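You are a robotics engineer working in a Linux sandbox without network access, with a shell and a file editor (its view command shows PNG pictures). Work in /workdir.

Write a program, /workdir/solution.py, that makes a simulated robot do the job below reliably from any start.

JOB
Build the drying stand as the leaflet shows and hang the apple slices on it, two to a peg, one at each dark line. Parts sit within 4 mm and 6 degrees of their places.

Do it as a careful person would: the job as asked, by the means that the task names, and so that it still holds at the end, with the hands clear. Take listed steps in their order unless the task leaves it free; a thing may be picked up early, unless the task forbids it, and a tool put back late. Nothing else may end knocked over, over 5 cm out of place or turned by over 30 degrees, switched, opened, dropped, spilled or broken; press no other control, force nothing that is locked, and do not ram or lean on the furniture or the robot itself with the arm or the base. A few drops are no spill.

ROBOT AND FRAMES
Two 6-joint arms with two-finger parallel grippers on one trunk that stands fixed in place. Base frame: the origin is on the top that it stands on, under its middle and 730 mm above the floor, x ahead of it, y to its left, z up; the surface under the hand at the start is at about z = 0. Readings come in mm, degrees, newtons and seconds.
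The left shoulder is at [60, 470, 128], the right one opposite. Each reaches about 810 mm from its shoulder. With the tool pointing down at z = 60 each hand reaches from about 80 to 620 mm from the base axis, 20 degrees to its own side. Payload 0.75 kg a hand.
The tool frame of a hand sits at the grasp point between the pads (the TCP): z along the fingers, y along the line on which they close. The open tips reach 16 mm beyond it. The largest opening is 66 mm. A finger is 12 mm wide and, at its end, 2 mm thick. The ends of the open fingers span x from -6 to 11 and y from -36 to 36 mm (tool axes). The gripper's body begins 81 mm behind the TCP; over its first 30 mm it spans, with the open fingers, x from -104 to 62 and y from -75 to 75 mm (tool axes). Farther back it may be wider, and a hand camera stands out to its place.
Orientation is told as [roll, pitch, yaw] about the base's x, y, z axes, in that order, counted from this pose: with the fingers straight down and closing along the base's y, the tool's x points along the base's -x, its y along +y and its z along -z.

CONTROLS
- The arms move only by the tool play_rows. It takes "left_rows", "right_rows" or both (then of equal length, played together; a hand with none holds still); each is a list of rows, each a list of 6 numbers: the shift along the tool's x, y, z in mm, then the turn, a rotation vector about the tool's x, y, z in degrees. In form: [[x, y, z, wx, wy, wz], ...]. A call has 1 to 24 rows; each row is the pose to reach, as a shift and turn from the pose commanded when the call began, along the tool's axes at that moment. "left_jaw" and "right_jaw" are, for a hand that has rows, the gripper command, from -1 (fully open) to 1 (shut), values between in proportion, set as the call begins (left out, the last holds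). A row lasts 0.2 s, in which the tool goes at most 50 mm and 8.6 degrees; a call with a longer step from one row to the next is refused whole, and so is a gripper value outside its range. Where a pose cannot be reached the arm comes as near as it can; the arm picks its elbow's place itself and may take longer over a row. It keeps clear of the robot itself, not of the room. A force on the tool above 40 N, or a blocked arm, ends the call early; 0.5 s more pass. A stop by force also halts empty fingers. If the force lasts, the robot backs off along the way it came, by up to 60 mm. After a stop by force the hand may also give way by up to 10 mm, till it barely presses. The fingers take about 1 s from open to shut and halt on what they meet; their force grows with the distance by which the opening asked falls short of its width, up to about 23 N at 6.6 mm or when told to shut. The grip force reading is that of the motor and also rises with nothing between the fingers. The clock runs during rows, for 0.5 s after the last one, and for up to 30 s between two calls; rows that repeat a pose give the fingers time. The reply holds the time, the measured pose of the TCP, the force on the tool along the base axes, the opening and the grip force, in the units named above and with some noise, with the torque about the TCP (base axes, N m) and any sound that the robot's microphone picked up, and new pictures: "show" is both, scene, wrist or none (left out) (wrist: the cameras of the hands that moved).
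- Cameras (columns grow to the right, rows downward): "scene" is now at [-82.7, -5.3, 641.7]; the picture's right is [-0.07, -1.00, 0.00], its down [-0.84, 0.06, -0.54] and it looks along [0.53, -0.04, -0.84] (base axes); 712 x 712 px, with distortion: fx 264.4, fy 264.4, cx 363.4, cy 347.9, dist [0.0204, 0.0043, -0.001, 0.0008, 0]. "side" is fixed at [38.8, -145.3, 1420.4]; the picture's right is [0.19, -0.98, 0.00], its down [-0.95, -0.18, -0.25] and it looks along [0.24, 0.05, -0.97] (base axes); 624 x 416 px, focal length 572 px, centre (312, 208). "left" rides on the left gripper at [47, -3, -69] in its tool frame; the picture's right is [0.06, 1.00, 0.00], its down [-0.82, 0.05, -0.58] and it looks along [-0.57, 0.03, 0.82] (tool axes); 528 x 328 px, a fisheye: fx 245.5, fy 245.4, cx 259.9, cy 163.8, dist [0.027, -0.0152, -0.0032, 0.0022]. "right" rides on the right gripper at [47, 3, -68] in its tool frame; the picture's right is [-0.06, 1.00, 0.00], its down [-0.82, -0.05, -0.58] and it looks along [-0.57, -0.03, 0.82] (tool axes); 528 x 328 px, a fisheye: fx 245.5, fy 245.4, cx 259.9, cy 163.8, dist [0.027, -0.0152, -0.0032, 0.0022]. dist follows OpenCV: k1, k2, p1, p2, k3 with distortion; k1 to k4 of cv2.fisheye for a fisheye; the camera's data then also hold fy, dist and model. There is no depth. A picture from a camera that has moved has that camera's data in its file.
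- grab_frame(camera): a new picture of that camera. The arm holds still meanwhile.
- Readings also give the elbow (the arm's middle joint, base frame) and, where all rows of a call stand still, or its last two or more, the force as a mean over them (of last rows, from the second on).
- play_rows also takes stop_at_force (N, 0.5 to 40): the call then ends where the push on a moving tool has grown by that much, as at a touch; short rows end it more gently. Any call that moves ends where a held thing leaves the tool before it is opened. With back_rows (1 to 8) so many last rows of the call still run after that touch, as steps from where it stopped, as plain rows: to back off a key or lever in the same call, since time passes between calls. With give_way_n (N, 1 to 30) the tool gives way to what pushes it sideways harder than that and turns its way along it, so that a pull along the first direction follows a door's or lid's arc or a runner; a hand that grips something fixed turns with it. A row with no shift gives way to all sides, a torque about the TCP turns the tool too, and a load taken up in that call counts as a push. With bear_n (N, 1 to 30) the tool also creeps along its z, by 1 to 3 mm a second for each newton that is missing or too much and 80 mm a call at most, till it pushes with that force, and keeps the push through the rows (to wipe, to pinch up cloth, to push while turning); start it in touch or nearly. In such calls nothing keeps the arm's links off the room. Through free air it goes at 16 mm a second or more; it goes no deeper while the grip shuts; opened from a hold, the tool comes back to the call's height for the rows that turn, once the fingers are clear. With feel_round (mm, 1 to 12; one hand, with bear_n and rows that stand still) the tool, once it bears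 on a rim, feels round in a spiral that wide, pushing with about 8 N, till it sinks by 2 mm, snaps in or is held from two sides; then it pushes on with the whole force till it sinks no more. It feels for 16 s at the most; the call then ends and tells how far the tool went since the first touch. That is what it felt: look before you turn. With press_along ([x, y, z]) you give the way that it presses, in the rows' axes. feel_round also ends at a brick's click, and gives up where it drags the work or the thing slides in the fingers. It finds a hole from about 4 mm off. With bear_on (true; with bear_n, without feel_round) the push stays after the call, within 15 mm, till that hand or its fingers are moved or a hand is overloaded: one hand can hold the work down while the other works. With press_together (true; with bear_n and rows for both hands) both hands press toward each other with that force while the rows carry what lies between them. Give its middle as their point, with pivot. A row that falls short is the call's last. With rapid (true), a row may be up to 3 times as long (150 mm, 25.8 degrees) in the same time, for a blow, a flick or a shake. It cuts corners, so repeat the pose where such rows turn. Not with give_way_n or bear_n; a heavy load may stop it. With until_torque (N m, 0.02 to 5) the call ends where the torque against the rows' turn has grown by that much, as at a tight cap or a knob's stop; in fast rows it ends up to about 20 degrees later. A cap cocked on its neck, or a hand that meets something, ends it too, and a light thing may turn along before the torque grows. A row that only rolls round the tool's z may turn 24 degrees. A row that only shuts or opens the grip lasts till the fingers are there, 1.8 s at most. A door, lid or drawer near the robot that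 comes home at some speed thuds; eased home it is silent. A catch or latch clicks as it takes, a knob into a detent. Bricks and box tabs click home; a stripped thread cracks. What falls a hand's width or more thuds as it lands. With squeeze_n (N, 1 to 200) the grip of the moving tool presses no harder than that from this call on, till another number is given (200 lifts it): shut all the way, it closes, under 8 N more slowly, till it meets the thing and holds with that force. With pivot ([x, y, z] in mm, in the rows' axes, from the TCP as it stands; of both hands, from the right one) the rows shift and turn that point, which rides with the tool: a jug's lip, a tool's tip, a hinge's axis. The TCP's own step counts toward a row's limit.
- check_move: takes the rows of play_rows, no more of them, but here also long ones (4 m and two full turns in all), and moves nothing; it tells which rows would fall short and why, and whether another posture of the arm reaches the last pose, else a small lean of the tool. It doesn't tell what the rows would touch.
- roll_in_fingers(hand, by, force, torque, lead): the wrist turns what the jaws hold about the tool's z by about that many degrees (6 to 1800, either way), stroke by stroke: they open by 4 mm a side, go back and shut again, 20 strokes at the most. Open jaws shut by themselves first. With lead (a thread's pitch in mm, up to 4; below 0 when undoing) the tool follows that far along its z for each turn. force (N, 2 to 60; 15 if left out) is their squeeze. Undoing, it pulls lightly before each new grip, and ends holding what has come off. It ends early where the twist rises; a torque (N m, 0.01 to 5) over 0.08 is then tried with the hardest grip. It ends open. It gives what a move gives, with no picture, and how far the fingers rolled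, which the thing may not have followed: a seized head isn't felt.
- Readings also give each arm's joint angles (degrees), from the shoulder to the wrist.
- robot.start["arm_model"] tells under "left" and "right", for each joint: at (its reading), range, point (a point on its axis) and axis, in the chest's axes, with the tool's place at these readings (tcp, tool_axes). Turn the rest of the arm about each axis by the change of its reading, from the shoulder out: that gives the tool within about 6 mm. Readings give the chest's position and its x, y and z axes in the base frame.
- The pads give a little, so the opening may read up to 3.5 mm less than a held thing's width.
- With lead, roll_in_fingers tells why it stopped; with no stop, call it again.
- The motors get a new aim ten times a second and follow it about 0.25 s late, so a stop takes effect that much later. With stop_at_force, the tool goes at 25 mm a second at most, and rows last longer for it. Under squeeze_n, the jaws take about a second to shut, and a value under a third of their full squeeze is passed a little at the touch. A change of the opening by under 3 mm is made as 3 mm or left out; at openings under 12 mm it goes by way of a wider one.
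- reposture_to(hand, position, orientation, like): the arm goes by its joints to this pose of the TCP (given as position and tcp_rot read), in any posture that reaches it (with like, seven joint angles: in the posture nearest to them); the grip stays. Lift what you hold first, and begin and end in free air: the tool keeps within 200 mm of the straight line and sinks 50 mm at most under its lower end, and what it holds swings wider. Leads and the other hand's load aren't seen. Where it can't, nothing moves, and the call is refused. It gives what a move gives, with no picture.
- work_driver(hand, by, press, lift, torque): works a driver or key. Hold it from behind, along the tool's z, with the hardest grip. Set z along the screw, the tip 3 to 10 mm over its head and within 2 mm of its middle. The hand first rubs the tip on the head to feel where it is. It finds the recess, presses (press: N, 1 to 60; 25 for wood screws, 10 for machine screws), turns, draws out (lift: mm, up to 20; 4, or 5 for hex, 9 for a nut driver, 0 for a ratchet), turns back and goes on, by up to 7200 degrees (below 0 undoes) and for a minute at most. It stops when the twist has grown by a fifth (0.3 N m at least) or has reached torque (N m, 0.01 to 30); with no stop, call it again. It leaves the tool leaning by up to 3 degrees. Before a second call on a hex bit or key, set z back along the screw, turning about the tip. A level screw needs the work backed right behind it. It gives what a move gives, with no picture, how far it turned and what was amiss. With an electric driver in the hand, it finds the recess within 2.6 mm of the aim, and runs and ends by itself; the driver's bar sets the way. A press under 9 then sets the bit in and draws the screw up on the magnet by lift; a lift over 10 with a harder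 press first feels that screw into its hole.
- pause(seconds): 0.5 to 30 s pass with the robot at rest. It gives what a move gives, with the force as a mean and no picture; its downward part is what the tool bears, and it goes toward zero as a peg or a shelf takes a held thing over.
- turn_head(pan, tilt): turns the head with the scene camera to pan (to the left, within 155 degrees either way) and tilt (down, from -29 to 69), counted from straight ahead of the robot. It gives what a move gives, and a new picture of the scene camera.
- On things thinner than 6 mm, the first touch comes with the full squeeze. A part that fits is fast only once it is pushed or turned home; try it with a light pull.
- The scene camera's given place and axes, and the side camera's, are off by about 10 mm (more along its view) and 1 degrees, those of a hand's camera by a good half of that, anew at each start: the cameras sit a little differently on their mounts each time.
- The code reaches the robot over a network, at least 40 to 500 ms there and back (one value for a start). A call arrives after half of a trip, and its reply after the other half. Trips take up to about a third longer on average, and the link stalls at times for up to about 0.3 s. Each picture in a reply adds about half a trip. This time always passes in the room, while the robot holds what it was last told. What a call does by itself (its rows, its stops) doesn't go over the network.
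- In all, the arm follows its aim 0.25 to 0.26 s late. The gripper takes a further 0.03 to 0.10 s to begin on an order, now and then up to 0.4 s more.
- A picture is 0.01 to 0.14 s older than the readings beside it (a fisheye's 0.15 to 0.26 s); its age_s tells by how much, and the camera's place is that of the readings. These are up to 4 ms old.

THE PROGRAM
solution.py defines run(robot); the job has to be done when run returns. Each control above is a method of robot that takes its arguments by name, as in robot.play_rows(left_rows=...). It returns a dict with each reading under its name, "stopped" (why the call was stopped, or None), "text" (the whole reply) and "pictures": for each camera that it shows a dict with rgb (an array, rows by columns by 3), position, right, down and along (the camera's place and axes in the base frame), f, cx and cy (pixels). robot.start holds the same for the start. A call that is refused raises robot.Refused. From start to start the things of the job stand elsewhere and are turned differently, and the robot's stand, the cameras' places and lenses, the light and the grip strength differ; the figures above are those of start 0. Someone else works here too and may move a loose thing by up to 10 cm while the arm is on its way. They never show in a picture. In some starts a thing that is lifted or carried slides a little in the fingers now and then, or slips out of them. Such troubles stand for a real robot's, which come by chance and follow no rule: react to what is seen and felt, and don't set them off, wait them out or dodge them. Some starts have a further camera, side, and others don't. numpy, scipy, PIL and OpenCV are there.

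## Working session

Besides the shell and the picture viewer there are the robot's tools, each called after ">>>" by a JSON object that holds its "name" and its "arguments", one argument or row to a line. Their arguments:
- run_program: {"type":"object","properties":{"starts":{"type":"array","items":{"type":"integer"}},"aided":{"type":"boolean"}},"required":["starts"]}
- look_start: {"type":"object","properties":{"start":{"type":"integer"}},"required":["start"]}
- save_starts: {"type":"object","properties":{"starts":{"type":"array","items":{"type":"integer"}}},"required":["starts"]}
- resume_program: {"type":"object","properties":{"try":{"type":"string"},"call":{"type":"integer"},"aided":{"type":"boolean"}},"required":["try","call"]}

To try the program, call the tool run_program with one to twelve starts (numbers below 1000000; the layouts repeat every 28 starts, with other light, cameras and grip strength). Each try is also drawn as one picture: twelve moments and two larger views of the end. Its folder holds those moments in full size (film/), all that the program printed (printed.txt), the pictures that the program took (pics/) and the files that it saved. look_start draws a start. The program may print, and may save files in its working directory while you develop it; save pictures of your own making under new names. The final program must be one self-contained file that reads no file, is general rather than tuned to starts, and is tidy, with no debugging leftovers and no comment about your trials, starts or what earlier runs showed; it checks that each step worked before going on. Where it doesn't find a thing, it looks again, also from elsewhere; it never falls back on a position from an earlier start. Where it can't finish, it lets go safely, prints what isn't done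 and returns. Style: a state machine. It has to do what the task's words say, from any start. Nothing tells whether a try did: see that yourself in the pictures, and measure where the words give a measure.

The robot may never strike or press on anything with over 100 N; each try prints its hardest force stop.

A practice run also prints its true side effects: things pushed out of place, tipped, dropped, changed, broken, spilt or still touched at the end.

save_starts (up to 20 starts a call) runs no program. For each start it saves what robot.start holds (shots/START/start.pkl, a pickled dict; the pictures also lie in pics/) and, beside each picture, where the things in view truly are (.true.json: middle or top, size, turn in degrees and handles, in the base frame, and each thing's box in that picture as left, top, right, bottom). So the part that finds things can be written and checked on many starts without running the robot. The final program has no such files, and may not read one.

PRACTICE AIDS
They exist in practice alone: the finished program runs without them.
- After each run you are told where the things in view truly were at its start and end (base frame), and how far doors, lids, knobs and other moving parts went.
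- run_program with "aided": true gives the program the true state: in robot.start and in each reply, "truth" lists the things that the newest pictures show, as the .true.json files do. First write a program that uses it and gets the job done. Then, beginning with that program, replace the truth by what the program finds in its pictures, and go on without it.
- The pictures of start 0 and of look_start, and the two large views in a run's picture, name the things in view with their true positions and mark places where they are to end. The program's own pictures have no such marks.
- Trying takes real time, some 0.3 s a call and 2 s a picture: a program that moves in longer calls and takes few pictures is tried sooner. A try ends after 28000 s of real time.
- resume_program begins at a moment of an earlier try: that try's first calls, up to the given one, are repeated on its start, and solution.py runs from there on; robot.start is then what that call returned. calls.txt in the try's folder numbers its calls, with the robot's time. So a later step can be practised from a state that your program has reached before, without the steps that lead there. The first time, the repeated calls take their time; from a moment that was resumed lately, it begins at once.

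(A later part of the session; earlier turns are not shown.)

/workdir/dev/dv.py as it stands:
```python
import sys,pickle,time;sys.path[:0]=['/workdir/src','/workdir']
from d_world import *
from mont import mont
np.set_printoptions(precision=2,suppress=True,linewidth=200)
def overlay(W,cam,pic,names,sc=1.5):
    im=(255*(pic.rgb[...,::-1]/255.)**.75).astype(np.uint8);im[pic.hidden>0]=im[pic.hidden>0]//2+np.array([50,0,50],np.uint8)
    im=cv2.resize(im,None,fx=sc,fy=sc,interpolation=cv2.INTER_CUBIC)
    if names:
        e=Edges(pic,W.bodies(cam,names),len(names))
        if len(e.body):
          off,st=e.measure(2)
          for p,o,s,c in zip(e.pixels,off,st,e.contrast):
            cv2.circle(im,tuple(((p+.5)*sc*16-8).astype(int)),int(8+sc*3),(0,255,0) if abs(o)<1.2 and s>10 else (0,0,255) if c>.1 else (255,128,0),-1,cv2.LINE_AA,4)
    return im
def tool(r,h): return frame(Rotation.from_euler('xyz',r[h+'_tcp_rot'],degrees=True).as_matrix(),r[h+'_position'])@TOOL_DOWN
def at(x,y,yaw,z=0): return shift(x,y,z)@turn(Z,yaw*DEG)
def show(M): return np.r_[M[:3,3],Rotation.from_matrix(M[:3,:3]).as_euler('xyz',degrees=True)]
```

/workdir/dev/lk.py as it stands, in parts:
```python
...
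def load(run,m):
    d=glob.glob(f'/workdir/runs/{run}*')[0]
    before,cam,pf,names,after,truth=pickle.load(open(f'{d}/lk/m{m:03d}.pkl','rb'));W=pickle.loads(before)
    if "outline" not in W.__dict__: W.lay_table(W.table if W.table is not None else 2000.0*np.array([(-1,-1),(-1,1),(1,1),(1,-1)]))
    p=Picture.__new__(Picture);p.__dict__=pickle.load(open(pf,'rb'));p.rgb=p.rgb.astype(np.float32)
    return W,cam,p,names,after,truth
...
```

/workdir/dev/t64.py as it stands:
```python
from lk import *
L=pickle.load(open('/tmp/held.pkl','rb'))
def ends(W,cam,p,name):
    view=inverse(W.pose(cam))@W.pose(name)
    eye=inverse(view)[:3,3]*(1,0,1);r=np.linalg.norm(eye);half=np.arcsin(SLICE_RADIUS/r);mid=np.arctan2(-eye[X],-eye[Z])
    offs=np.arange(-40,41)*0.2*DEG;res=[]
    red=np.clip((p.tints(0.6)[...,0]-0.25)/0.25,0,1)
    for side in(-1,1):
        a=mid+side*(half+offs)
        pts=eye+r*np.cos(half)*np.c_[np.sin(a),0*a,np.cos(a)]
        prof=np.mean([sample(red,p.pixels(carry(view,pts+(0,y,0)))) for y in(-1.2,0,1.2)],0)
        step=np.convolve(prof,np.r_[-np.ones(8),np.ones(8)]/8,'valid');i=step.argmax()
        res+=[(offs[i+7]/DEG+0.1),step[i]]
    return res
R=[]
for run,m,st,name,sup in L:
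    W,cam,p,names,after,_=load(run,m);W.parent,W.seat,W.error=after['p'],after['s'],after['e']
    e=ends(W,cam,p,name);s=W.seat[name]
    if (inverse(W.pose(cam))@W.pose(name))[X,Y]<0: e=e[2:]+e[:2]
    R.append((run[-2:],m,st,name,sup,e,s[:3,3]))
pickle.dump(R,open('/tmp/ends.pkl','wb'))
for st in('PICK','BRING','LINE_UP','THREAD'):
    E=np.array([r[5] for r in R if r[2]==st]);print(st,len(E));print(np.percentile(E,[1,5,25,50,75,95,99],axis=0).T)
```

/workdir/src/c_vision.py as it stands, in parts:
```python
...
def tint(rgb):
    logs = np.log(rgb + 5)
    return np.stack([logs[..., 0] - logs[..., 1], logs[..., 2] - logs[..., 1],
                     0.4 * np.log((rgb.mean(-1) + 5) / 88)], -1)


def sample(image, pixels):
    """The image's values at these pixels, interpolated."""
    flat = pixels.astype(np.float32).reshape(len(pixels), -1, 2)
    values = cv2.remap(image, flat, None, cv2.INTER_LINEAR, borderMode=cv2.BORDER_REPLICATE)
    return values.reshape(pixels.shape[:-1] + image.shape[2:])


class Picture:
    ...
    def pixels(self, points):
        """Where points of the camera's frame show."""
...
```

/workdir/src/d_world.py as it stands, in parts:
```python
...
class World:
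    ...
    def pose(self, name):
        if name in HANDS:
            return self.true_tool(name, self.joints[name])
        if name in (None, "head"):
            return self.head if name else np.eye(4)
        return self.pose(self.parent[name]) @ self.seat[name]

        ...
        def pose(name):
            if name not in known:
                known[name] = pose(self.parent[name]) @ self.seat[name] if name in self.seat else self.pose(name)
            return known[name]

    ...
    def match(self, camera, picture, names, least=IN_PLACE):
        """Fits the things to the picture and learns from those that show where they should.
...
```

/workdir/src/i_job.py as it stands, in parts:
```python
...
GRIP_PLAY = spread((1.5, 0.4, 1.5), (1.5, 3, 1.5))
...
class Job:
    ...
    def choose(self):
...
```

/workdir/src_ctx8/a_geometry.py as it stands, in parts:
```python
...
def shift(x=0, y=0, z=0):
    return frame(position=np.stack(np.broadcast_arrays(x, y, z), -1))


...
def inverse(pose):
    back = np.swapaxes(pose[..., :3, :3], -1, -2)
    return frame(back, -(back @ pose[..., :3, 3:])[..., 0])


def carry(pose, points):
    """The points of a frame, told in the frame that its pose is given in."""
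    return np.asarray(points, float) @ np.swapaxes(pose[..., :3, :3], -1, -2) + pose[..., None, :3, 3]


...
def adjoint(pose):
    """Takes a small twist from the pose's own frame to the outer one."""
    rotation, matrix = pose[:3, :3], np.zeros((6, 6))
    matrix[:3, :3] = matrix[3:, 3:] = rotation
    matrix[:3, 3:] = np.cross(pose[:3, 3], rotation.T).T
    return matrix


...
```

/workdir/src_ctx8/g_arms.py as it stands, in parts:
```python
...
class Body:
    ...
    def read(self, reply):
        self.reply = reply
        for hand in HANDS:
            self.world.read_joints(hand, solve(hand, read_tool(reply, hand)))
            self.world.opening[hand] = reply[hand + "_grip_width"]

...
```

View /workdir/v/a.png

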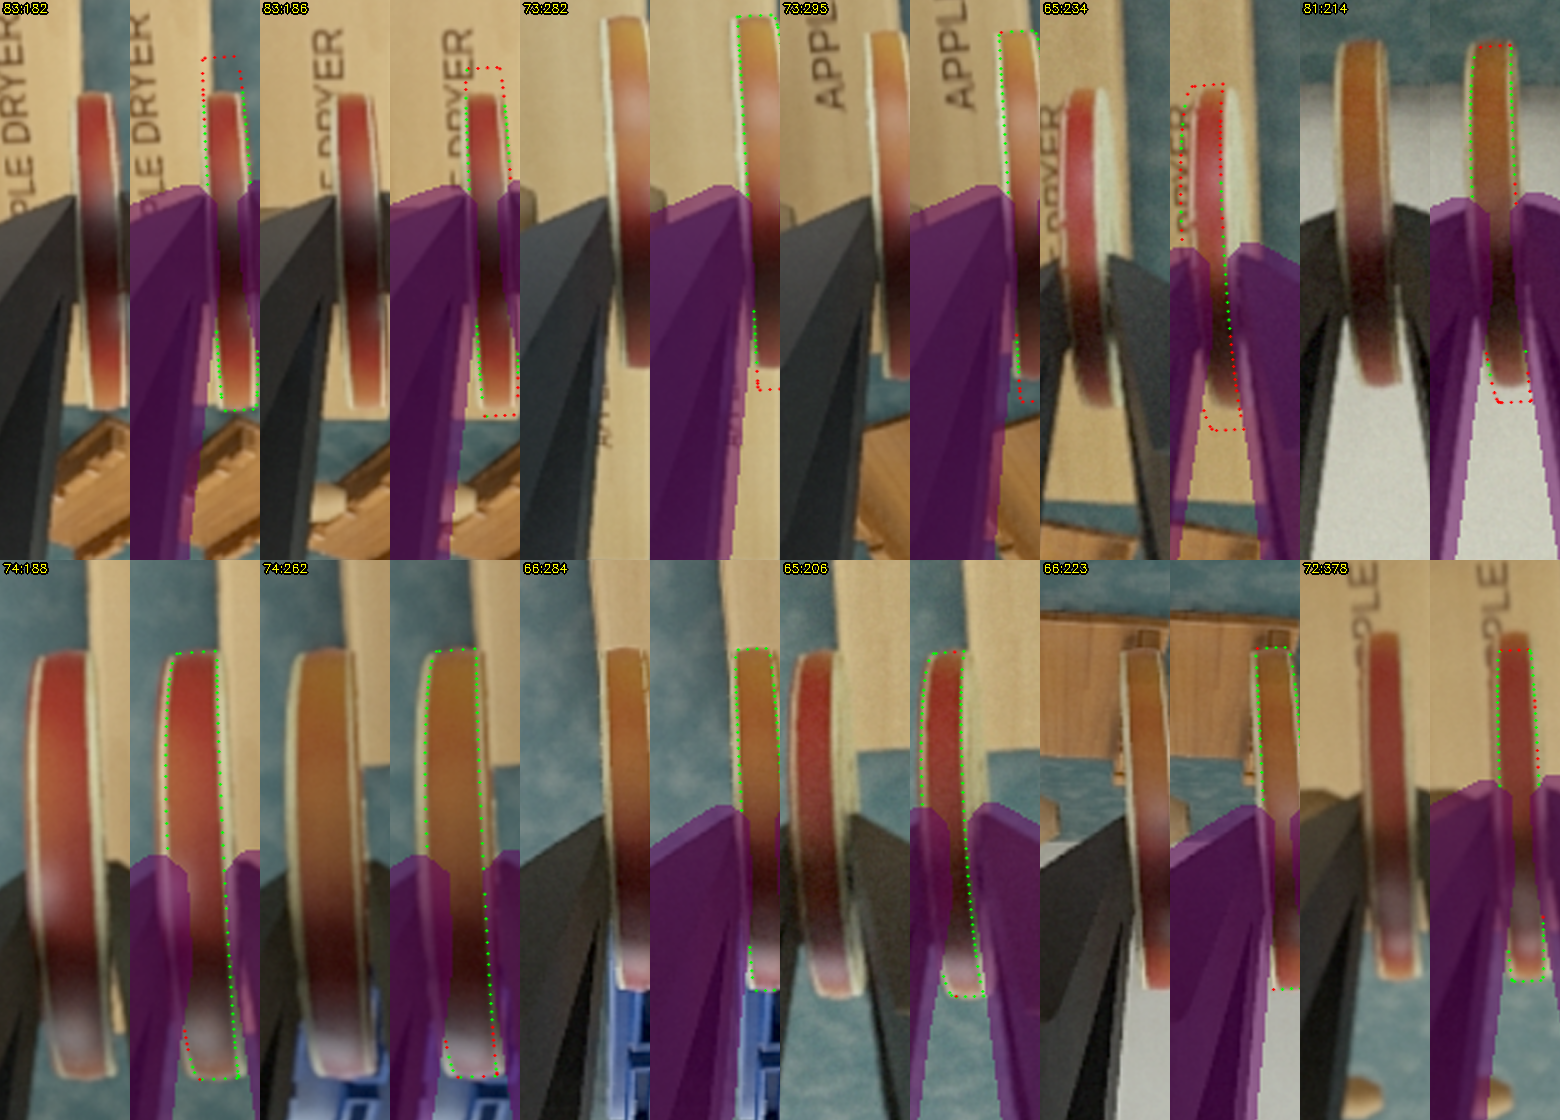

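```bash
cd /workdir/dev; cat > t71.py <<'EOF'
from lk import *
import importlib
L=pickle.load(open('/tmp/held.pkl','rb'))[int(sys.argv[1])::2]
src=open('t64.py').read();exec(src[src.index('def ends'):src.index('R=[]')])
R=[];t=time.time()
for run,m,st,name,sup in L:
    W,cam,p,names,after,_=load(run,m);hand=W.parent[name];seat=W.seat[name]
    into=adjoint(inverse(seat));doubt=into@i_job.GRIP_PLAY@into.T
    s0=W.match(cam,p,names).get(name,0);p0=W.seat[name][:3,3];e0=ends(W,cam,p,name)
    if s0<0.95:
        seats=[shift(x,0,z)@seat for x in(-8,-4,0,4,8) for z in(-2,5,12)]
        s1=W.choose(cam,p,name,hand,seats,doubt).get(name,0)
    else: s1=s0
    R.append((run[-2:],m,st,name,s0,p0,e0,s1,W.seat[name][:3,3],ends(W,cam,p,name)))
pickle.dump(R,open(f'/tmp/hyp{sys.argv[1]}.pkl','wb'));print(time.time()-t)
EOF
export OMP_NUM_THREADS=1; python t71.py 0 & python t71.py 1; wait; cat > t72.py <<'EOF'
import pickle,numpy as np
np.set_printoptions(precision=1,suppress=True,linewidth=200)
R=sorted(pickle.load(open('/tmp/hyp0.pkl','rb'))+pickle.load(open('/tmp/hyp1.pkl','rb')),key=lambda r:r[:2])
for r in R:
    if np.linalg.norm(r[5]-r[8])>2.5 and r[7]>r[4]+.02: print(*r[:3],'%.2f'%r[4],r[5],'%.1f %.1f'%tuple(r[6][::2]),'-> %.2f'%r[7],r[8],'%.1f %.1f'%tuple(r[9][::2]))
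EOF
python t72.py
```

```text
165.6703679561615
169.9961667060852
58 238 LINE_UP 0.82 [-1.2  1.2 30.8] -0.9 0.1 -> 0.85 [-3.2  0.  41.4] 2.1 -0.1
58 240 LINE_UP 0.79 [-1.4  1.3 31. ] -0.7 0.1 -> 0.82 [-3.6  1.1 41.9] 2.1 0.1
58 242 THREAD 0.68 [-2.2  1.4 30.9] -1.1 0.5 -> 0.82 [-6.5 -0.4 36.2] -0.7 2.1
58 261 BRING 0.83 [-1.4  0.6 30.4] -0.5 0.1 -> 0.90 [-11.   -0.8  42.1] -0.1 3.3
58 263 LINE_UP 0.57 [-1.5  0.6 30.6] -0.5 0.1 -> 0.93 [-10.7  -0.8  41.9] -0.1 3.1
58 266 LINE_UP 0.58 [-1.9  0.5 32.1] -0.1 0.1 -> 0.91 [-11.4  -0.8  43. ] 0.1 3.3
58 269 THREAD 0.56 [-1.9  0.6 32.1] -0.1 0.1 -> 0.87 [-7.3 -0.6 38. ] -0.1 2.1
58 313 BRING 0.81 [ 0.9  0.1 30.7] -0.5 -0.1 -> 0.89 [-0.9  1.  40.8] 2.1 -0.1
58 315 LINE_UP 0.84 [ 0.8 -0.  30.9] -0.5 -0.1 -> 0.87 [-1.1  0.7 41.6] 2.3 -0.1
58 338 THREAD 0.16 [ 0.5  0.5 31.5] -0.1 0.1 -> 0.59 [-11.1  -0.5  44.3] -0.1 4.1
58 374 THREAD 0.77 [ 0.8  0.6 31.8] -0.1 0.1 -> 0.83 [-9.9 -0.6 43.7] -0.1 3.9
58 388 LINE_UP 0.82 [-0.9 -0.3 32.1] -0.5 -0.1 -> 0.87 [-2.8 -0.3 42.4] 2.3 -0.1
61 175 BRING 0.87 [ 0.8  0.1 30.2] -1.3 -0.3 -> 0.97 [ 0.4 -0.1 33.3] -0.3 -0.3
61 191 LINE_UP 0.85 [ 0.1 -0.3 29.9] -0.5 -0.5 -> 0.89 [-1.3 -0.3 32. ] -0.5 0.1
61 221 PICK 0.82 [ 0.3  0.4 32.2] -1.1 0.3 -> 0.86 [-1.4 -0.8 41.2] 1.1 0.3
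61 227 LINE_UP 0.81 [ 1.1 -0.4 34.8] -0.1 -0.1 -> 0.90 [-1.3 -0.5 38.1] 0.1 0.7
61 229 THREAD 0.85 [ 0.9 -0.3 35.1] -0.1 -0.1 -> 0.90 [-1.8 -0.5 38.7] 0.1 0.9
61 245 PICK 0.88 [ 0.   0.7 31.2] -1.5 0.5 -> 0.92 [-0.5  0.2 34.1] -0.7 0.5
61 249 LINE_UP 0.88 [ 1.4  0.5 32.3] -0.1 0.1 -> 0.93 [-2.9 -0.4 37.7] -0.1 1.7
61 251 LINE_UP 0.88 [ 1.3  0.4 32.4] -0.1 0.1 -> 0.93 [ 0.5 -0.2 35.4] 0.5 0.1
65 212 THREAD 0.89 [-0.1 -0.5 29.6] -4.5 -0.1 -> 0.94 [-3.2 -1.  33.1] -4.3 1.3
65 234 BRING 0.47 [ 1.1 -0.5 30.6] -2.5 -0.5 -> 0.81 [-1.1 -0.6 38.7] -0.7 -0.1
65 259 BRING 0.93 [ 2.4  0.3 30.4] -1.3 -0.3 -> 1.00 [ 1.4  0.1 35.6] 0.1 -0.1
65 263 LINE_UP 0.93 [ 2.3  0.3 30.6] -1.3 -0.3 -> 1.00 [ 1.6 -0.4 35.4] 0.1 -0.3
65 265 LINE_UP 0.93 [ 2.4  0.2 30.7] -1.1 -0.3 -> 0.97 [ 1.5  0.2 35.3] 0.1 -0.1
65 267 THREAD 0.86 [ 2.4  0.1 30.7] -1.1 -0.1 -> 1.00 [ 1.5  0.1 34.8] -0.1 -0.1
65 285 BRING 0.82 [-1.6  0.1 31.1] -1.3 -0.1 -> 0.89 [-4.7  0.2 34.3] 4.1 1.1
65 287 LINE_UP 0.85 [-1.8  0.  31.3] -1.3 0.1 -> 0.90 [-3.7 -0.7 39.5] 0.7 0.1
65 291 THREAD 0.78 [-1.9  0.2 31.3] -1.3 0.1 -> 0.88 [-9.6 -1.6 42.1] -0.5 2.5
66 225 LINE_UP 0.90 [ 0.2 -0.8 30.8] -0.1 2.5 -> 0.94 [-3.2 -0.3 34.8] 0.1 3.7
66 227 THREAD 0.83 [ 0.3 -1.  30.9] -0.1 -0.5 -> 0.95 [-2.3 -0.3 34. ] 0.1 4.3
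66 261 LINE_UP 0.76 [ 0.   0.4 30. ] -0.3 0.1 -> 0.92 [-1.  -0.  35.2] 1.1 -0.1
66 263 THREAD 0.71 [-0.   0.4 30.2] -0.1 0.1 -> 0.92 [-3.8  0.  34.6] -0.1 1.5
67 272 LINE_UP 0.73 [ 0.8  0.6 31.3] -0.7 0.1 -> 0.94 [-1.   0.5 43.2] 2.3 0.1
67 275 LINE_UP 0.79 [ 0.8  0.5 31.4] -0.7 0.1 -> 0.93 [-1.   0.6 43.4] 2.5 0.1
67 277 THREAD 0.80 [ 0.8  0.5 31.6] -0.7 0.1 -> 0.94 [-0.3 -0.5 37. ] 0.7 0.1
67 303 LINE_UP 0.86 [ 0.2  0.4 33.5] -0.3 -0.3 -> 0.94 [-1.3 -0.4 38.9] 0.9 -0.1
67 305 THREAD 0.87 [ 0.   0.5 33.7] -0.5 -0.3 -> 0.97 [-1.6 -0.4 39.3] 0.7 0.1
67 329 LINE_UP 0.55 [ 0.4  0.4 30. ] 0.1 -0.1 -> 0.91 [-8.1 -0.2 39.8] 0.3 3.3
67 332 THREAD 0.87 [-3.1 -0.  33.8] 0.1 1.7 -> 0.92 [-5.8 -0.4 37.4] 0.3 2.5
68 232 LINE_UP 0.80 [-1.8 -0.2 30.6] -0.3 0.1 -> 0.93 [-4.2 -0.3 42.6] 3.1 0.1
68 234 THREAD 0.87 [-1.9 -0.4 30.6] -0.5 0.3 -> 0.93 [-3.2 -0.3 36.6] 1.3 0.3
68 302 PICK 0.94 [-0.  -0.6 31.9] -0.7 0.3 -> 0.97 [-0.8 -0.1 34.7] 0.1 0.5
69 207 BRING 0.87 [ 0.   0.5 30.3] -0.3 -0.3 -> 0.94 [-1.8  0.3 42.6] 3.1 -0.3
69 214 THREAD 0.64 [-0.3  1.5 30.5] -0.3 -0.5 -> 0.83 [-8.9 -0.6 41.2] 0.1 2.7
69 271 THREAD 0.84 [-0.8 -0.1 32.7] -0.1 -1.3 -> 0.91 [-4.2 -0.4 36.8] -0.1 0.1
70 270 LINE_UP 0.92 [ 0.6 -0.3 30. ] -0.1 0.1 -> 0.95 [-0.8 -0.8 32.1] -0.1 0.7
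70 292 BRING 0.93 [ 1.2  0.3 30.2] -1.3 -0.3 -> 0.99 [ 0.5 -0.2 34.1] -0.1 -0.3
70 294 LINE_UP 0.86 [ 1.1  0.3 30.9] -0.9 -0.3 -> 0.97 [ 0.5 -0.2 34.2] -0.1 -0.1
70 298 THREAD 0.93 [ 1.3 -0.  33. ] -0.1 2.5 -> 0.97 [-1.  -0.8 36.1] -0.1 5.5
70 302 PICK 0.92 [ 0.   0.3 31.2] -0.9 -0.3 -> 0.96 [-0.6 -0.3 33.9] -0.3 -0.3
70 310 THREAD 0.86 [-0.5  0.2 31.7] -0.9 0.1 -> 0.96 [-0.1  0.6 29.2] -1.5 0.1
70 342 PICK 0.95 [ 0.   0.3 30.2] -0.7 -0.1 -> 0.99 [-0.8 -0.1 33.6] 0.1 -0.1
70 350 THREAD 0.87 [-0.3  0.2 31.6] -0.5 -6.5 -> 0.91 [-4.8 -0.7 36.6] -0.5 -6.5
71 343 PICK 0.89 [ 1.   0.4 30.2] -1.3 0.5 -> 0.94 [ 0.7  0.6 32.9] -0.5 0.5
71 345 BRING 0.80 [ 0.5 -1.  32.1] -0.1 0.1 -> 0.94 [-3.7  0.1 37.2] 0.1 1.7
71 358 BRING 0.88 [-0.3  0.4 31.8] -0.3 -0.5 -> 0.91 [-4.4  0.1 36.9] -0.3 1.1
71 360 LINE_UP 0.81 [-0.   0.4 31.6] -0.3 -0.7 -> 0.95 [-1.6  0.1 37.3] 0.9 -0.3
71 362 LINE_UP 0.85 [ 0.1  0.3 31.5] -0.3 -0.7 -> 0.90 [-1.7  0.  36.8] 0.7 -0.1
71 364 THREAD 0.83 [-0.4  0.2 31.7] -0.5 -0.5 -> 0.89 [-1.3  0.1 36.5] 0.7 -0.3
72 255 THREAD 0.82 [-2.5 -0.7 31.7] -1.3 0.1 -> 0.93 [-4.7 -0.6 42.9] 1.7 0.3
72 323 BRING 0.78 [-1.1 -0.1 30.4] -1.3 -0.1 -> 0.80 [-2.9 -0.1 41.7] 1.9 -0.1
72 329 LINE_UP 0.75 [-2.1 -0.1 31.3] -1.1 0.3 -> 0.84 [-2.9 -0.2 42.2] 2.1 -0.3
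72 331 THREAD 0.70 [-2.  -0.1 31.3] -1.1 0.3 -> 0.83 [-2.9 -0.  42.3] 1.9 -0.1
72 342 LINE_UP 0.84 [-0.5 -0.8 30.6] -1.1 0.3 -> 0.93 [-2.4 -0.6 43. ] 2.1 0.3
72 344 THREAD 0.77 [-0.3 -0.7 30.8] -0.9 0.1 -> 0.91 [-2.2 -0.5 43.4] 2.5 0.1
72 375 LINE_UP 0.64 [-1.  -0.5 29.8] -0.5 -0.1 -> 0.93 [-10.1  -0.5  40. ] -0.5 3.5
72 378 LINE_UP 0.90 [-5.2 -0.6 34. ] -0.7 1.9 -> 0.93 [-7.2 -0.4 36.6] -0.5 2.5
72 382 THREAD 0.90 [-5.2 -0.6 34.2] -0.5 1.7 -> 0.93 [-7.8 -0.4 37.3] -0.5 2.7
73 236 BRING 0.92 [ 2.1 -0.2 30.7] -0.7 -0.3 -> 0.94 [ 1.9 -0.1 33.4] 0.1 -0.3
73 246 PICK 0.84 [ 1.   0.3 30.1] -0.3 -0.1 -> 0.93 [-7.6  0.5 40.4] -0.3 3.9
73 252 LINE_UP 0.67 [ 1.   0.4 30.2] -0.3 -0.5 -> 0.85 [-8.3  0.7 41.4] -0.1 3.9
73 255 THREAD 0.58 [ 1.   0.4 30.2] -0.1 -0.9 -> 0.82 [ 0.1  0.2 43.9] 3.9 -0.5
73 280 BRING 0.85 [ 1.3 -0.1 30.5] -2.3 -0.1 -> 0.96 [ 0.7 -0.3 37.5] -0.1 -0.1
73 282 LINE_UP 0.86 [ 1.4 -0.  30.8] -2.1 -0.3 -> 0.97 [ 0.5 -0.2 38. ] -0.1 -0.1
73 284 LINE_UP 0.56 [ 1.4 -0.  30.8] -2.1 -0.3 -> 0.96 [ 0.6 -0.3 37.5] -0.1 -0.1
73 293 BRING 0.84 [-1.2  0.2 30.7] -2.5 -0.3 -> 0.96 [-1.9  0.3 37.3] -0.3 -0.3
73 295 LINE_UP 0.80 [-1.2  0.2 30.8] -2.3 -0.3 -> 0.94 [-1.9  0.3 37.4] -0.3 -0.3
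73 297 LINE_UP 0.52 [-1.2  0.3 30.9] -2.3 -0.3 -> 0.93 [-6.5  0.3 43.3] -0.3 1.7
73 300 THREAD 0.65 [-1.7  0.3 36.8] -0.5 -0.3 -> 0.92 [-7.5  0.3 46.5] 0.3 1.9
74 212 BRING 0.82 [-1.4  0.2 31.4] -1.5 -0.1 -> 1.00 [-2.  -0.1 34.4] -0.3 -0.1
74 240 LINE_UP 0.89 [ 0.9  0.5 29.9] -5.7 -0.1 -> 0.91 [-1.1 -0.6 40.4] -1.7 -0.1
74 242 THREAD 0.84 [ 0.9  0.5 30. ] -5.7 -0.1 -> 0.91 [-1.1 -0.7 40.2] -1.7 0.1
74 262 BRING 0.87 [ 0.5 -0.1 30. ] -5.5 -0.1 -> 0.90 [-1.2 -0.7 39.7] -1.7 -0.3
74 266 LINE_UP 0.86 [ 0.3 -0.1 30. ] -5.7 -0.1 -> 0.90 [-1.6 -0.7 39.5] -1.9 0.1
74 272 PICK 0.76 [ 0.4  0.4 29.9] -6.5 0.3 -> 0.90 [-1.3 -0.6 40.4] -2.5 0.1
74 277 LINE_UP 0.86 [-2.  -0.5 31.9] -6.5 1.3 -> 0.92 [-0.4 -0.7 33.8] -5.1 -0.1
74 279 LINE_UP 0.87 [-2.4 -0.7 32.2] -6.5 1.5 -> 0.90 [-2.6 -1.1 43.2] -1.9 0.3
74 281 THREAD 0.89 [-2.2 -0.7 32.5] 0.1 1.3 -> 0.95 [ 0.1 -0.2 30.7] 0.1 0.1
75 232 LINE_UP 0.83 [ 0.  -0.4 30.6] -0.3 -0.1 -> 0.95 [-3.8 -0.4 35.1] -0.3 1.7
75 234 LINE_UP 0.62 [-0.1 -0.4 30.8] -0.3 -0.1 -> 0.94 [-0.8 -0.3 34.7] 0.9 0.1
75 255 BRING 0.95 [ 0.2  0.1 30.4] -0.9 -0.1 -> 0.99 [-0.4 -0.1 33. ] -0.1 0.1
75 259 LINE_UP 0.93 [ 0.2  0.1 30.5] -0.7 -0.1 -> 0.99 [-0.7 -0.2 34.7] 0.3 0.1
77 210 PICK 0.81 [ 0.7 -0.6 29.1] -4.3 0.3 -> 0.91 [-2.5 -0.5 41.9] -0.9 0.3
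77 216 LINE_UP 0.68 [ 0.2 -0.6 29.4] -0.3 -0.1 -> 0.92 [-1.3 -0.7 36.1] 1.5 -0.1
77 219 THREAD 0.77 [ 1.2 -0.8 29.6] -1.3 0.1 -> 0.91 [-7.  -1.1 41.2] -0.3 2.5
77 239 PICK 0.91 [ 1.4 -0.2 30.9] -3.9 0.5 -> 0.96 [ 0.6 -0.4 33.8] -3.3 0.5
77 254 BRING 0.85 [ 0.3  0.6 29.9] -0.3 -0.1 -> 0.93 [-3.9 -0.2 34.3] -0.3 1.5
77 256 LINE_UP 0.78 [ 0.1  0.5 30.1] -0.3 0.1 -> 0.92 [-2.7 -0.5 41. ] 2.3 0.1
77 258 LINE_UP 0.74 [ 0.1  0.5 30.1] -0.3 0.1 -> 0.93 [-2.7 -0.5 41. ] 2.3 0.1
77 261 THREAD 0.74 [ 0.2  0.4 30.4] -0.1 -0.1 -> 0.95 [-2.7 -0.7 40.8] 2.3 0.1
77 306 LINE_UP 0.69 [ 1.  -1.  31.4] -0.5 0.1 -> 0.88 [-1.7 -0.8 43.3] 2.5 0.1
77 309 THREAD 0.69 [ 0.9 -0.9 31.7] -0.1 0.1 -> 0.90 [-8.5 -1.2 41.9] 0.1 3.1
77 318 PICK 0.72 [ 0.   0.5 29.6] -0.5 0.5 -> 0.88 [-2.9 -0.7 40.5] 2.1 0.7
77 321 BRING 0.82 [ 1.6  0.7 30.1] -1.1 0.1 -> 0.91 [-0.6 -0.6 40. ] 1.3 -0.1
77 323 LINE_UP 0.84 [ 1.6  0.7 30.2] -1.1 -0.1 -> 0.92 [-1.  -0.5 41.1] 1.5 0.1
77 325 LINE_UP 0.79 [ 1.5  0.7 30.4] -1.1 0.1 -> 0.92 [-1.2 -0.4 41.6] 1.5 0.1
77 327 THREAD 0.74 [ 1.4  0.6 30.7] -1.1 0.1 -> 0.93 [-0.1 -0.2 35.7] 0.1 0.3
80 178 THREAD 0.73 [-1.5 -0.4 31.1] -0.3 0.5 -> 0.90 [-5.4 -0.5 36.5] -0.1 2.3
81 214 BRING 0.75 [ 0.   0.6 30.4] -1.5 -0.1 -> 0.98 [-0.4 -0.1 34.5] -0.3 -0.1
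81 227 BRING 0.76 [ 1.7 -0.5 32.2] -0.7 -0.1 -> 0.92 [-3.9 -1.1 41.9] 0.1 2.3
81 230 LINE_UP 0.75 [ 1.5  0.3 34.2] -0.1 -0.1 -> 0.94 [-5.8 -1.2 44.2] 0.1 2.9
81 233 LINE_UP 0.80 [ 1.3 -0.1 34.8] 0.1 -0.1 -> 0.93 [-0.9 -0.7 37.9] 0.1 0.9
81 275 THREAD 0.64 [10.8  1.4 29.4] -0.5 -0.3 -> 0.94 [ 8.2  0.2 33.4] -0.3 1.1
83 180 PICK 0.83 [-3.7 -0.5 29.4] -0.5 6.3 -> 1.00 [-14.4  -0.7  41.8] -0.5 -0.9
83 182 BRING 0.80 [-4.6 -0.2 30.4] -0.5 -3.5 -> 1.00 [-13.8  -0.7  41.2] -0.5 0.3
83 184 LINE_UP 0.78 [-5.5 -0.2 31.3] -0.5 -3.1 -> 1.00 [-13.2  -0.4  41.1] -0.1 -0.1
83 186 LINE_UP 0.67 [-6.6  0.1 31.2] -1.1 -2.5 -> 0.97 [-13.5  -0.6  42.1] -0.1 -0.1
83 189 THREAD 0.56 [-6.2  0.8 30.9] -6.5 1.7 -> 0.69 [-2.7  2.  31.5] -6.3 -0.1
83 629 BRING 0.82 [-0.7 -0.2 31.1] -1.5 -0.1 -> 1.00 [-1.1 -0.1 33.7] -0.7 0.1
83 637 BRING 0.65 [-0.8 -0.9 32.7] -2.1 -0.7 -> 0.98 [-2.9 -0.1 38.4] -0.7 0.1
83 666 LINE_UP 0.73 [ 0.2  0.1 31.3] -0.1 0.1 -> 0.93 [-0.2 -0.5 35.9] 1.1 0.1
83 669 THREAD 0.60 [ 0.1  0.  31.5] 0.1 0.1 -> 0.94 [-0.5 -0.4 36.9] 1.5 0.1
83 688 BRING 0.84 [ 1.1 -0.1 30.9] -1.5 -0.1 -> 0.96 [ 0.7 -0.1 35.7] -0.1 -0.1
83 690 LINE_UP 0.85 [ 0.9 -0.1 31.6] -1.3 -0.3 -> 0.95 [ 0.3 -0.2 36.4] 0.1 -0.3
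83 692 LINE_UP 0.80 [ 1.1 -0.2 32.7] -0.9 -0.5 -> 0.92 [-0.  -0.3 36.9] 0.1 -0.1
83 700 BRING 0.82 [ 1.3  0.4 31. ] -0.3 -0.5 -> 0.94 [-6.  -0.4 40.8] -0.1 2.7
83 702 LINE_UP 0.82 [ 1.3  0.4 31.1] -0.3 -0.5 -> 0.94 [-6.2 -0.3 41.1] -0.1 2.9
83 704 LINE_UP 0.84 [ 1.3  0.4 31.1] -0.3 -0.5 -> 0.94 [-6.1 -0.4 41.1] -0.1 2.9
```

```bash
cd /workdir/dev; cat > t73.py <<'EOF'
from lk import *
import os
L=pickle.load(open('/tmp/held.pkl','rb'))
offs=np.arange(-80,81)*0.1*DEG
P=[]
for run,m,st,name,sup in L:
    W,cam,p,names,after,_=load(run,m);W.parent,W.seat,W.error=after['p'],after['s'],after['e']
    view=inverse(W.pose(cam))@W.pose(name)
    eye=inverse(view)[:3,3]*(1,0,1);r=np.linalg.norm(eye);half=np.arcsin(SLICE_RADIUS/r);mid=np.arctan2(-eye[X],-eye[Z]);res=[]
    for side in(-1,1):
        a=mid+side*(half+offs);pts=eye+r*np.cos(half)*np.c_[np.sin(a),0*a,np.cos(a)]
        res.append(np.stack([sample(p.rgb,p.pixels(carry(view,pts+(0,y,0)))) for y in np.linspace(-1.5,1.5,7)],1))
    if view[X,Y]<0: res=res[::-1]
    P.append((run[-2:],m,st,name,sup,np.array(res)))
pickle.dump(P,open('/tmp/prof.pkl','wb'))
EOF
python t73.py; cat > t74.py <<'EOF'
import pickle,numpy as np,sys,cv2
sys.path.insert(0,'/workdir/src');from c_vision import tint
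np.set_printoptions(precision=2,suppress=True,linewidth=200)
P=pickle.load(open('/tmp/prof.pkl','rb'));offs=np.arange(-80,81)*0.1
TH=float(sys.argv[1])
def end(prof):
    c=np.log(prof.mean(1)+20)
    near=c[13:-5]-c[5:-13];far=c[18:]-c[:-18]
    g=np.linalg.norm(near,axis=1);o=offs[9:-9]
    sharp=np.linalg.norm(2.25*near-far,axis=1)
    pk=np.nonzero((sharp[1:-1]>TH)&(sharp[1:-1]>=sharp[:-2])&(sharp[1:-1]>sharp[2:])&((near*far).sum(1)[1:-1]>0)&(g[1:-1]>0.5*np.linalg.norm(far,axis=1)[1:-1]))[0]+1
    return (o[pk[0]],sharp[pk[0]]) if len(pk) else (np.nan,0)
R=[(p[:5],[end(q) for q in p[5]],p[5]) for p in P]
for st in('PICK','BRING','LINE_UP','THREAD'):
    E=np.array([np.ravel(r[1]) for r in R if r[0][2]==st]);print(st,len(E),np.isnan(E).sum(0));print(np.nanpercentile(E,[1,3,10,50,90,97,99],axis=0).T)
rows=[]
for k,e,prof in R:
    if k[2] in('BRING','LINE_UP') and not(abs(e[0][0])<1.6 and abs(e[1][0])<1.6):
        im=np.zeros((20,100+2*161*3+20,3),np.uint8);cv2.putText(im,'%s %d'%k[:2],(0,14),0,.45,(255,255,255))
        for s in(0,1):
            im[:16,100+s*503:100+s*503+483]=cv2.resize(np.swapaxes(prof[s],0,1)[...,::-1].astype(np.uint8),(483,16))
            im[16:19,100+s*503+240:100+s*503+243]=255
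            if np.isfinite(e[s][0]): x=100+s*503+int((e[s][0]+8)*30);im[12:19,x:x+3]=(0,255,0)
        rows.append(im)
print(len(rows));cv2.imwrite('/workdir/v/a.png',np.vstack(rows[:70]))
EOF
python t74.py 0.12
```

```text
PICK 145 [0 0 0 0]
[[-7.   -6.9  -6.8  -4.5  -0.34  0.1   0.2 ]
 [ 0.12  0.12  0.13  0.2   0.81  2.32  3.42]
 [-6.96 -6.6  -5.6   0.1   0.2   0.3   0.3 ]
 [ 0.12  0.12  0.13  1.59  3.15  4.1   4.31]]
BRING 146 [0 0 0 0]
[[-7.   -7.   -6.8  -5.6  -0.4   0.    0.  ]
 [ 0.12  0.12  0.14  0.22  0.71  0.93  1.12]
 [-6.8  -6.6  -5.95 -1.15  0.1   0.2   0.26]
 [ 0.12  0.12  0.13  0.26  0.92  1.24  1.42]]
LINE_UP 288 [0 0 0 0]
[[-7.   -6.9  -6.7  -5.3  -0.3   0.    0.01]
 [ 0.12  0.12  0.13  0.2   0.76  1.01  1.32]
 [-6.7  -6.5  -5.83 -1.2   0.    0.1   0.11]
 [ 0.12  0.12  0.13  0.25  0.95  1.12  1.38]]
THREAD 145 [0 0 1 0]
[[-6.9  -6.9  -6.66 -5.3  -0.6  -0.03  0.06]
 [ 0.12  0.12  0.13  0.19  0.71  0.92  1.02]
 [-6.96 -6.9  -6.37 -1.3   0.1   0.58  1.58]
 [ 0.12  0.12  0.13  0.32  0.95  1.4   1.54]]
369
```

View /workdir/v/a.png

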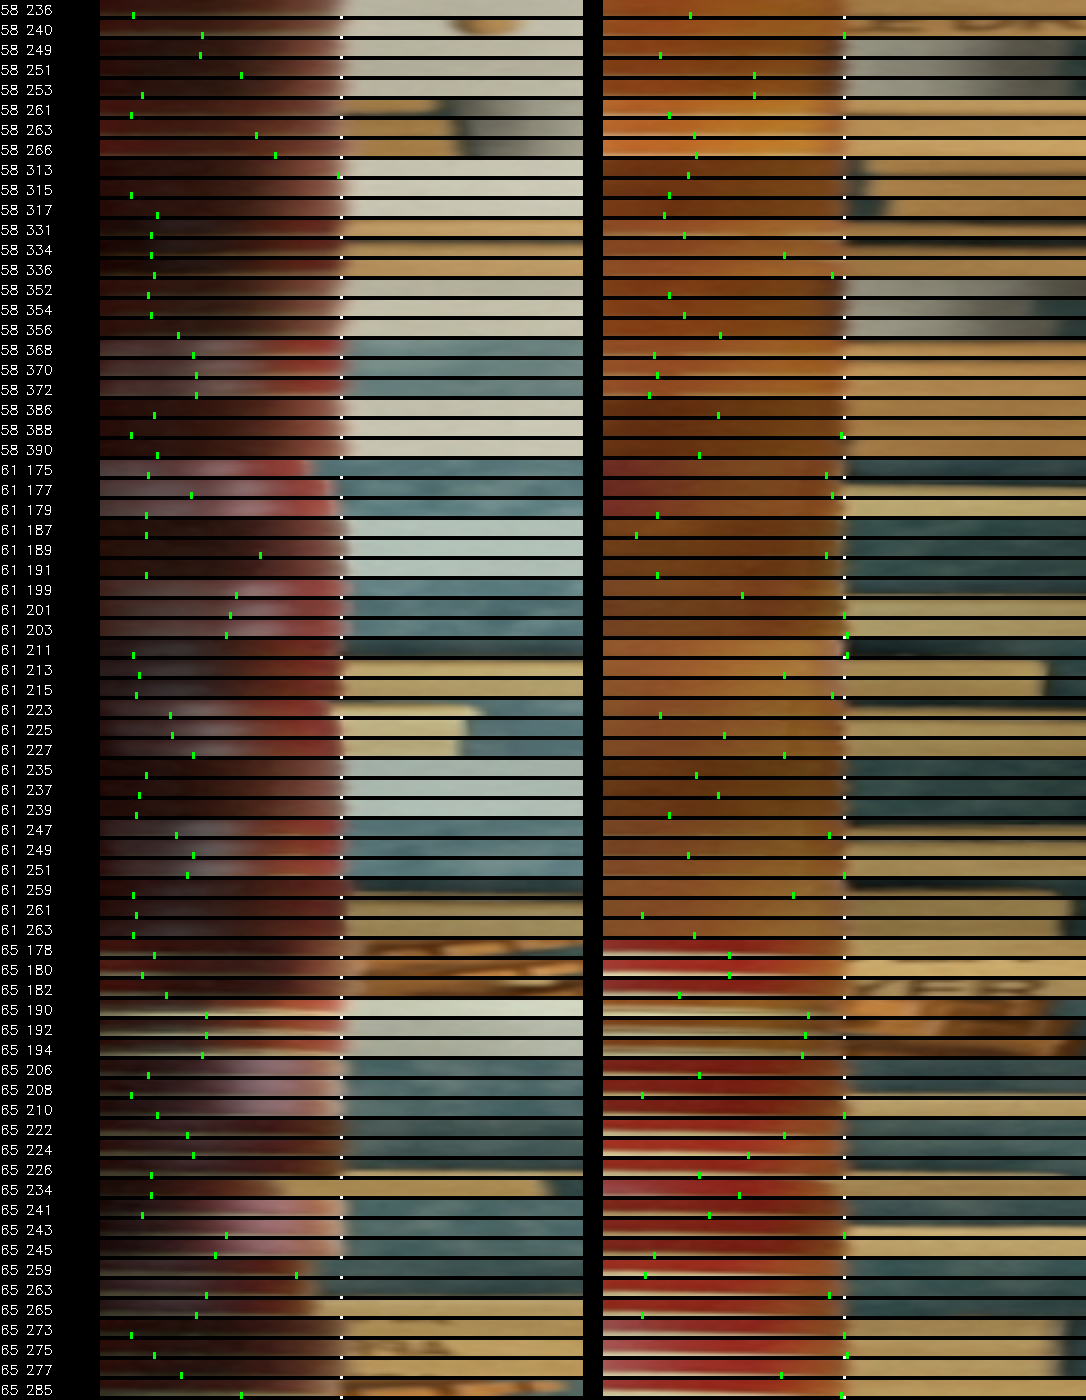

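```bash
cd /workdir/dev; cat > t74.py <<'EOF'
import pickle,numpy as np,sys,cv2
sys.path.insert(0,'/workdir/src');from c_vision import tint
np.set_printoptions(precision=2,suppress=True,linewidth=200)
P=pickle.load(open('/tmp/prof.pkl','rb'));offs=np.arange(-80,81)*0.1
TH=float(sys.argv[1])
def end(prof):
    c=np.log(prof.mean(1)+40)
    g=np.linalg.norm(c[8:]-c[:-8],axis=1);o=offs[4:-4]
    first=np.argmax(g>max(TH,float(sys.argv[2])*g.max()));i=first+g[first:first+12].argmax()
    return (o[i],g[i]) if g[first]>TH else (np.nan,0)
R=[(p[:5],[end(q) for q in p[5]],p[5]) for p in P]
for st in('PICK','BRING','LINE_UP','THREAD'):
    E=np.array([np.ravel(r[1]) for r in R if r[0][2]==st]);print(st,len(E),np.isnan(E).sum(0));print(np.nanpercentile(E,[1,3,10,50,90,97,99],axis=0).T)
rows=[]
for k,e,prof in R:
    if k[2] in('BRING','LINE_UP') and not(abs(e[0][0])<1.6 and abs(e[1][0])<1.6):
        im=np.zeros((20,100+2*161*3+20,3),np.uint8);cv2.putText(im,'%s %d'%k[:2],(0,14),0,.45,(255,255,255))
        for s in(0,1):
            im[:16,100+s*503:100+s*503+483]=cv2.resize(np.swapaxes(prof[s],0,1)[...,::-1].astype(np.uint8),(483,16))
            im[16:19,100+s*503+240:100+s*503+243]=255
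            if np.isfinite(e[s][0]): x=100+s*503+int((e[s][0]+8)*30);im[12:19,x:x+3]=(0,255,0)
        rows.append(im)
print(len(rows));cv2.imwrite('/workdir/v/a.png',np.vstack(rows[:70]))
EOF
for a in "0.2 0" "0.3 0" "0.25 0.3" "0.2 0.5" "0.25 0.4"; do echo $a $(python t74.py $a | tail -1); done; python t74.py 0.25 0.4
```

```text
0.2 0 322
0.3 0 163
0.25 0.3 207
0.2 0.5 143
0.25 0.4 173
PICK 145 [0 0 0 0]
[[-5.11 -4.7  -4.5  -0.4   0.2   0.3   0.66]
 [ 0.26  0.27  0.31  0.44  1.52  1.88  1.95]
 [-0.36 -0.1   0.    0.1   0.2   0.3   0.3 ]
 [ 0.5   0.59  0.81  1.31  1.66  1.78  1.94]]
BRING 146 [0 0 7 0]
[[-7.6  -6.9  -4.45 -0.6   0.1   0.3   0.51]
 [ 0.26  0.26  0.31  0.49  0.86  0.99  1.07]
 [-0.5  -0.2  -0.12  0.    0.2   0.87  7.01]
 [ 0.    0.    0.3   0.52  0.83  0.98  1.26]]
LINE_UP 288 [0 0 6 0]
[[-7.6  -5.54 -4.1  -0.3   0.1   0.2   0.31]
 [ 0.26  0.27  0.32  0.52  0.9   1.03  1.2 ]
 [-0.42 -0.2  -0.1   0.    0.2   6.46  7.18]
 [ 0.    0.29  0.37  0.56  0.89  1.1   1.22]]
THREAD 145 [0 0 9 0]
[[-7.29 -5.18 -4.1  -0.2   0.1   0.2   0.36]
 [ 0.27  0.28  0.32  0.58  0.95  1.11  1.3 ]
 [-4.43 -0.49 -0.1   0.    0.3   3.51  7.06]
 [ 0.    0.    0.34  0.55  0.83  0.93  1.04]]
173
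```

View /workdir/v/a.png

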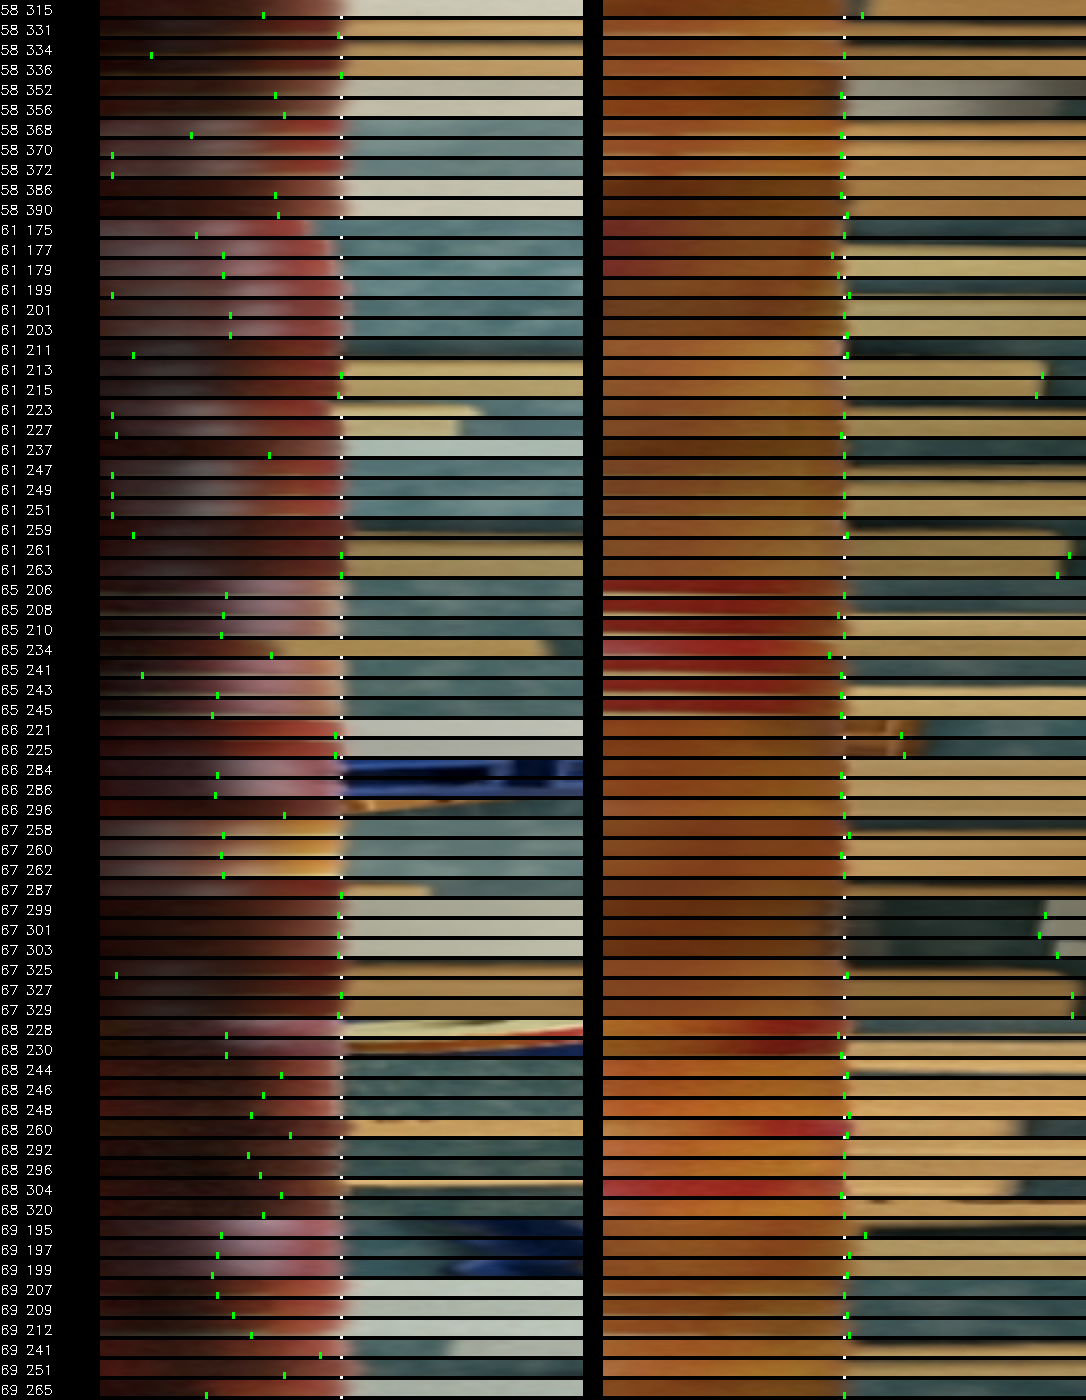

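```bash
cd /workdir/dev; cat > t74.py <<'EOF'
import pickle,numpy as np,sys,cv2
sys.path.insert(0,'/workdir/src');from c_vision import tint
np.set_printoptions(precision=2,suppress=True,linewidth=200)
P=pickle.load(open('/tmp/prof.pkl','rb'));offs=np.arange(-80,81)*0.1
A=[float(a) for a in sys.argv[1:]]
def end(prof):
    c=prof.mean(1);red=tint(c)[:,0]
    g=np.linalg.norm(c[9:-3]-c[3:-9],axis=1);o=offs[6:-6];inner,outer=red[:-12],red[12:]
    s=g*np.clip((inner-outer)/A[0],0,1)*np.clip((inner-A[1])/0.2,A[2],1)*np.exp(-(o/A[3])**2);i=s.argmax()
    return o[i],s[i]
R=[(p[:5],[end(q) for q in p[5]],p[5]) for p in P]
for st in('PICK','BRING','LINE_UP','THREAD'):
    E=np.array([np.ravel(r[1]) for r in R if r[0][2]==st]);print(st,len(E),np.isnan(E).sum(0));print(np.nanpercentile(E,[1,3,10,50,90,97,99],axis=0).T)
rows=[]
for k,e,prof in R:
    if k[2] in('BRING','LINE_UP') and not(abs(e[0][0])<1.4 and abs(e[1][0])<1.4):
        im=np.zeros((20,140+2*161*3+20,3),np.uint8);cv2.putText(im,'%s %d %.0f %.0f'%(*k[:2],e[0][1],e[1][1]),(0,14),0,.45,(255,255,255))
        for s in(0,1):
            im[:16,140+s*503:140+s*503+483]=cv2.resize(np.swapaxes(prof[s],0,1)[...,::-1].astype(np.uint8),(483,16))
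            im[16:19,140+s*503+240:140+s*503+243]=255
            if np.isfinite(e[s][0]): x=140+s*503+int((e[s][0]+8)*30);im[12:19,x:x+3]=(0,255,0)
        rows.append(im)
print(len(rows));cv2.imwrite('/workdir/v/a.png',np.vstack(rows[:70]))
EOF
for a in "0.2 0.15 0.2 6" "0.1 0.15 0.2 6" "0.1 0.2 0.3 5" "0.2 0.25 0.3 5" "0.1 0.25 0.4 4" "0.05 0.25 0.3 5"; do echo $a $(python t74.py $a | tail -1); done; python t74.py 0.1 0.2 0.3 5
```

```text
0.2 0.15 0.2 6 28
0.1 0.15 0.2 6 28
0.1 0.2 0.3 5 26
0.2 0.25 0.3 5 24
0.1 0.25 0.4 4 22
0.05 0.25 0.3 5 25
PICK 145 [0 0 0 0]
[[ -1.18  -0.8   -0.7   -0.1    0.1    0.4    0.6 ]
 [ 13.97  21.28  28.74  53.09 134.51 163.58 178.84]
 [ -0.31   0.     0.     0.1    0.2    0.2    0.36]
 [ 35.91  62.01  80.56 111.1  144.51 159.38 170.  ]]
BRING 146 [0 0 0 0]
[[ -2.06  -1.4   -0.65   0.     0.15   0.63   2.19]
 [ 26.89  28.8   36.64  64.91 104.34 112.22 121.43]
 [ -0.46  -0.27  -0.1    0.     0.2    0.5    0.66]
 [ 15.18  19.25  27.67  50.99  80.15 106.24 132.07]]
LINE_UP 288 [0 0 0 0]
[[ -1.91  -0.94  -0.53   0.     0.1    0.54   0.86]
 [ 29.15  30.45  40.31  73.72 109.76 121.52 128.79]
 [ -0.41  -0.24   0.     0.     0.2    0.79   1.94]
 [ 13.36  20.5   28.75  54.3   90.99 109.23 134.2 ]]
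THREAD 145 [0 0 0 0]
[[ -1.    -0.8   -0.3    0.     0.1    0.98   1.77]
 [ 25.7   31.94  41.38  72.53 105.9  123.32 140.82]
 [ -1.73  -0.3   -0.1    0.     0.36   1.4    2.5 ]
 [  7.03  13.02  23.77  52.11  84.18 108.33 113.3 ]]
26
```

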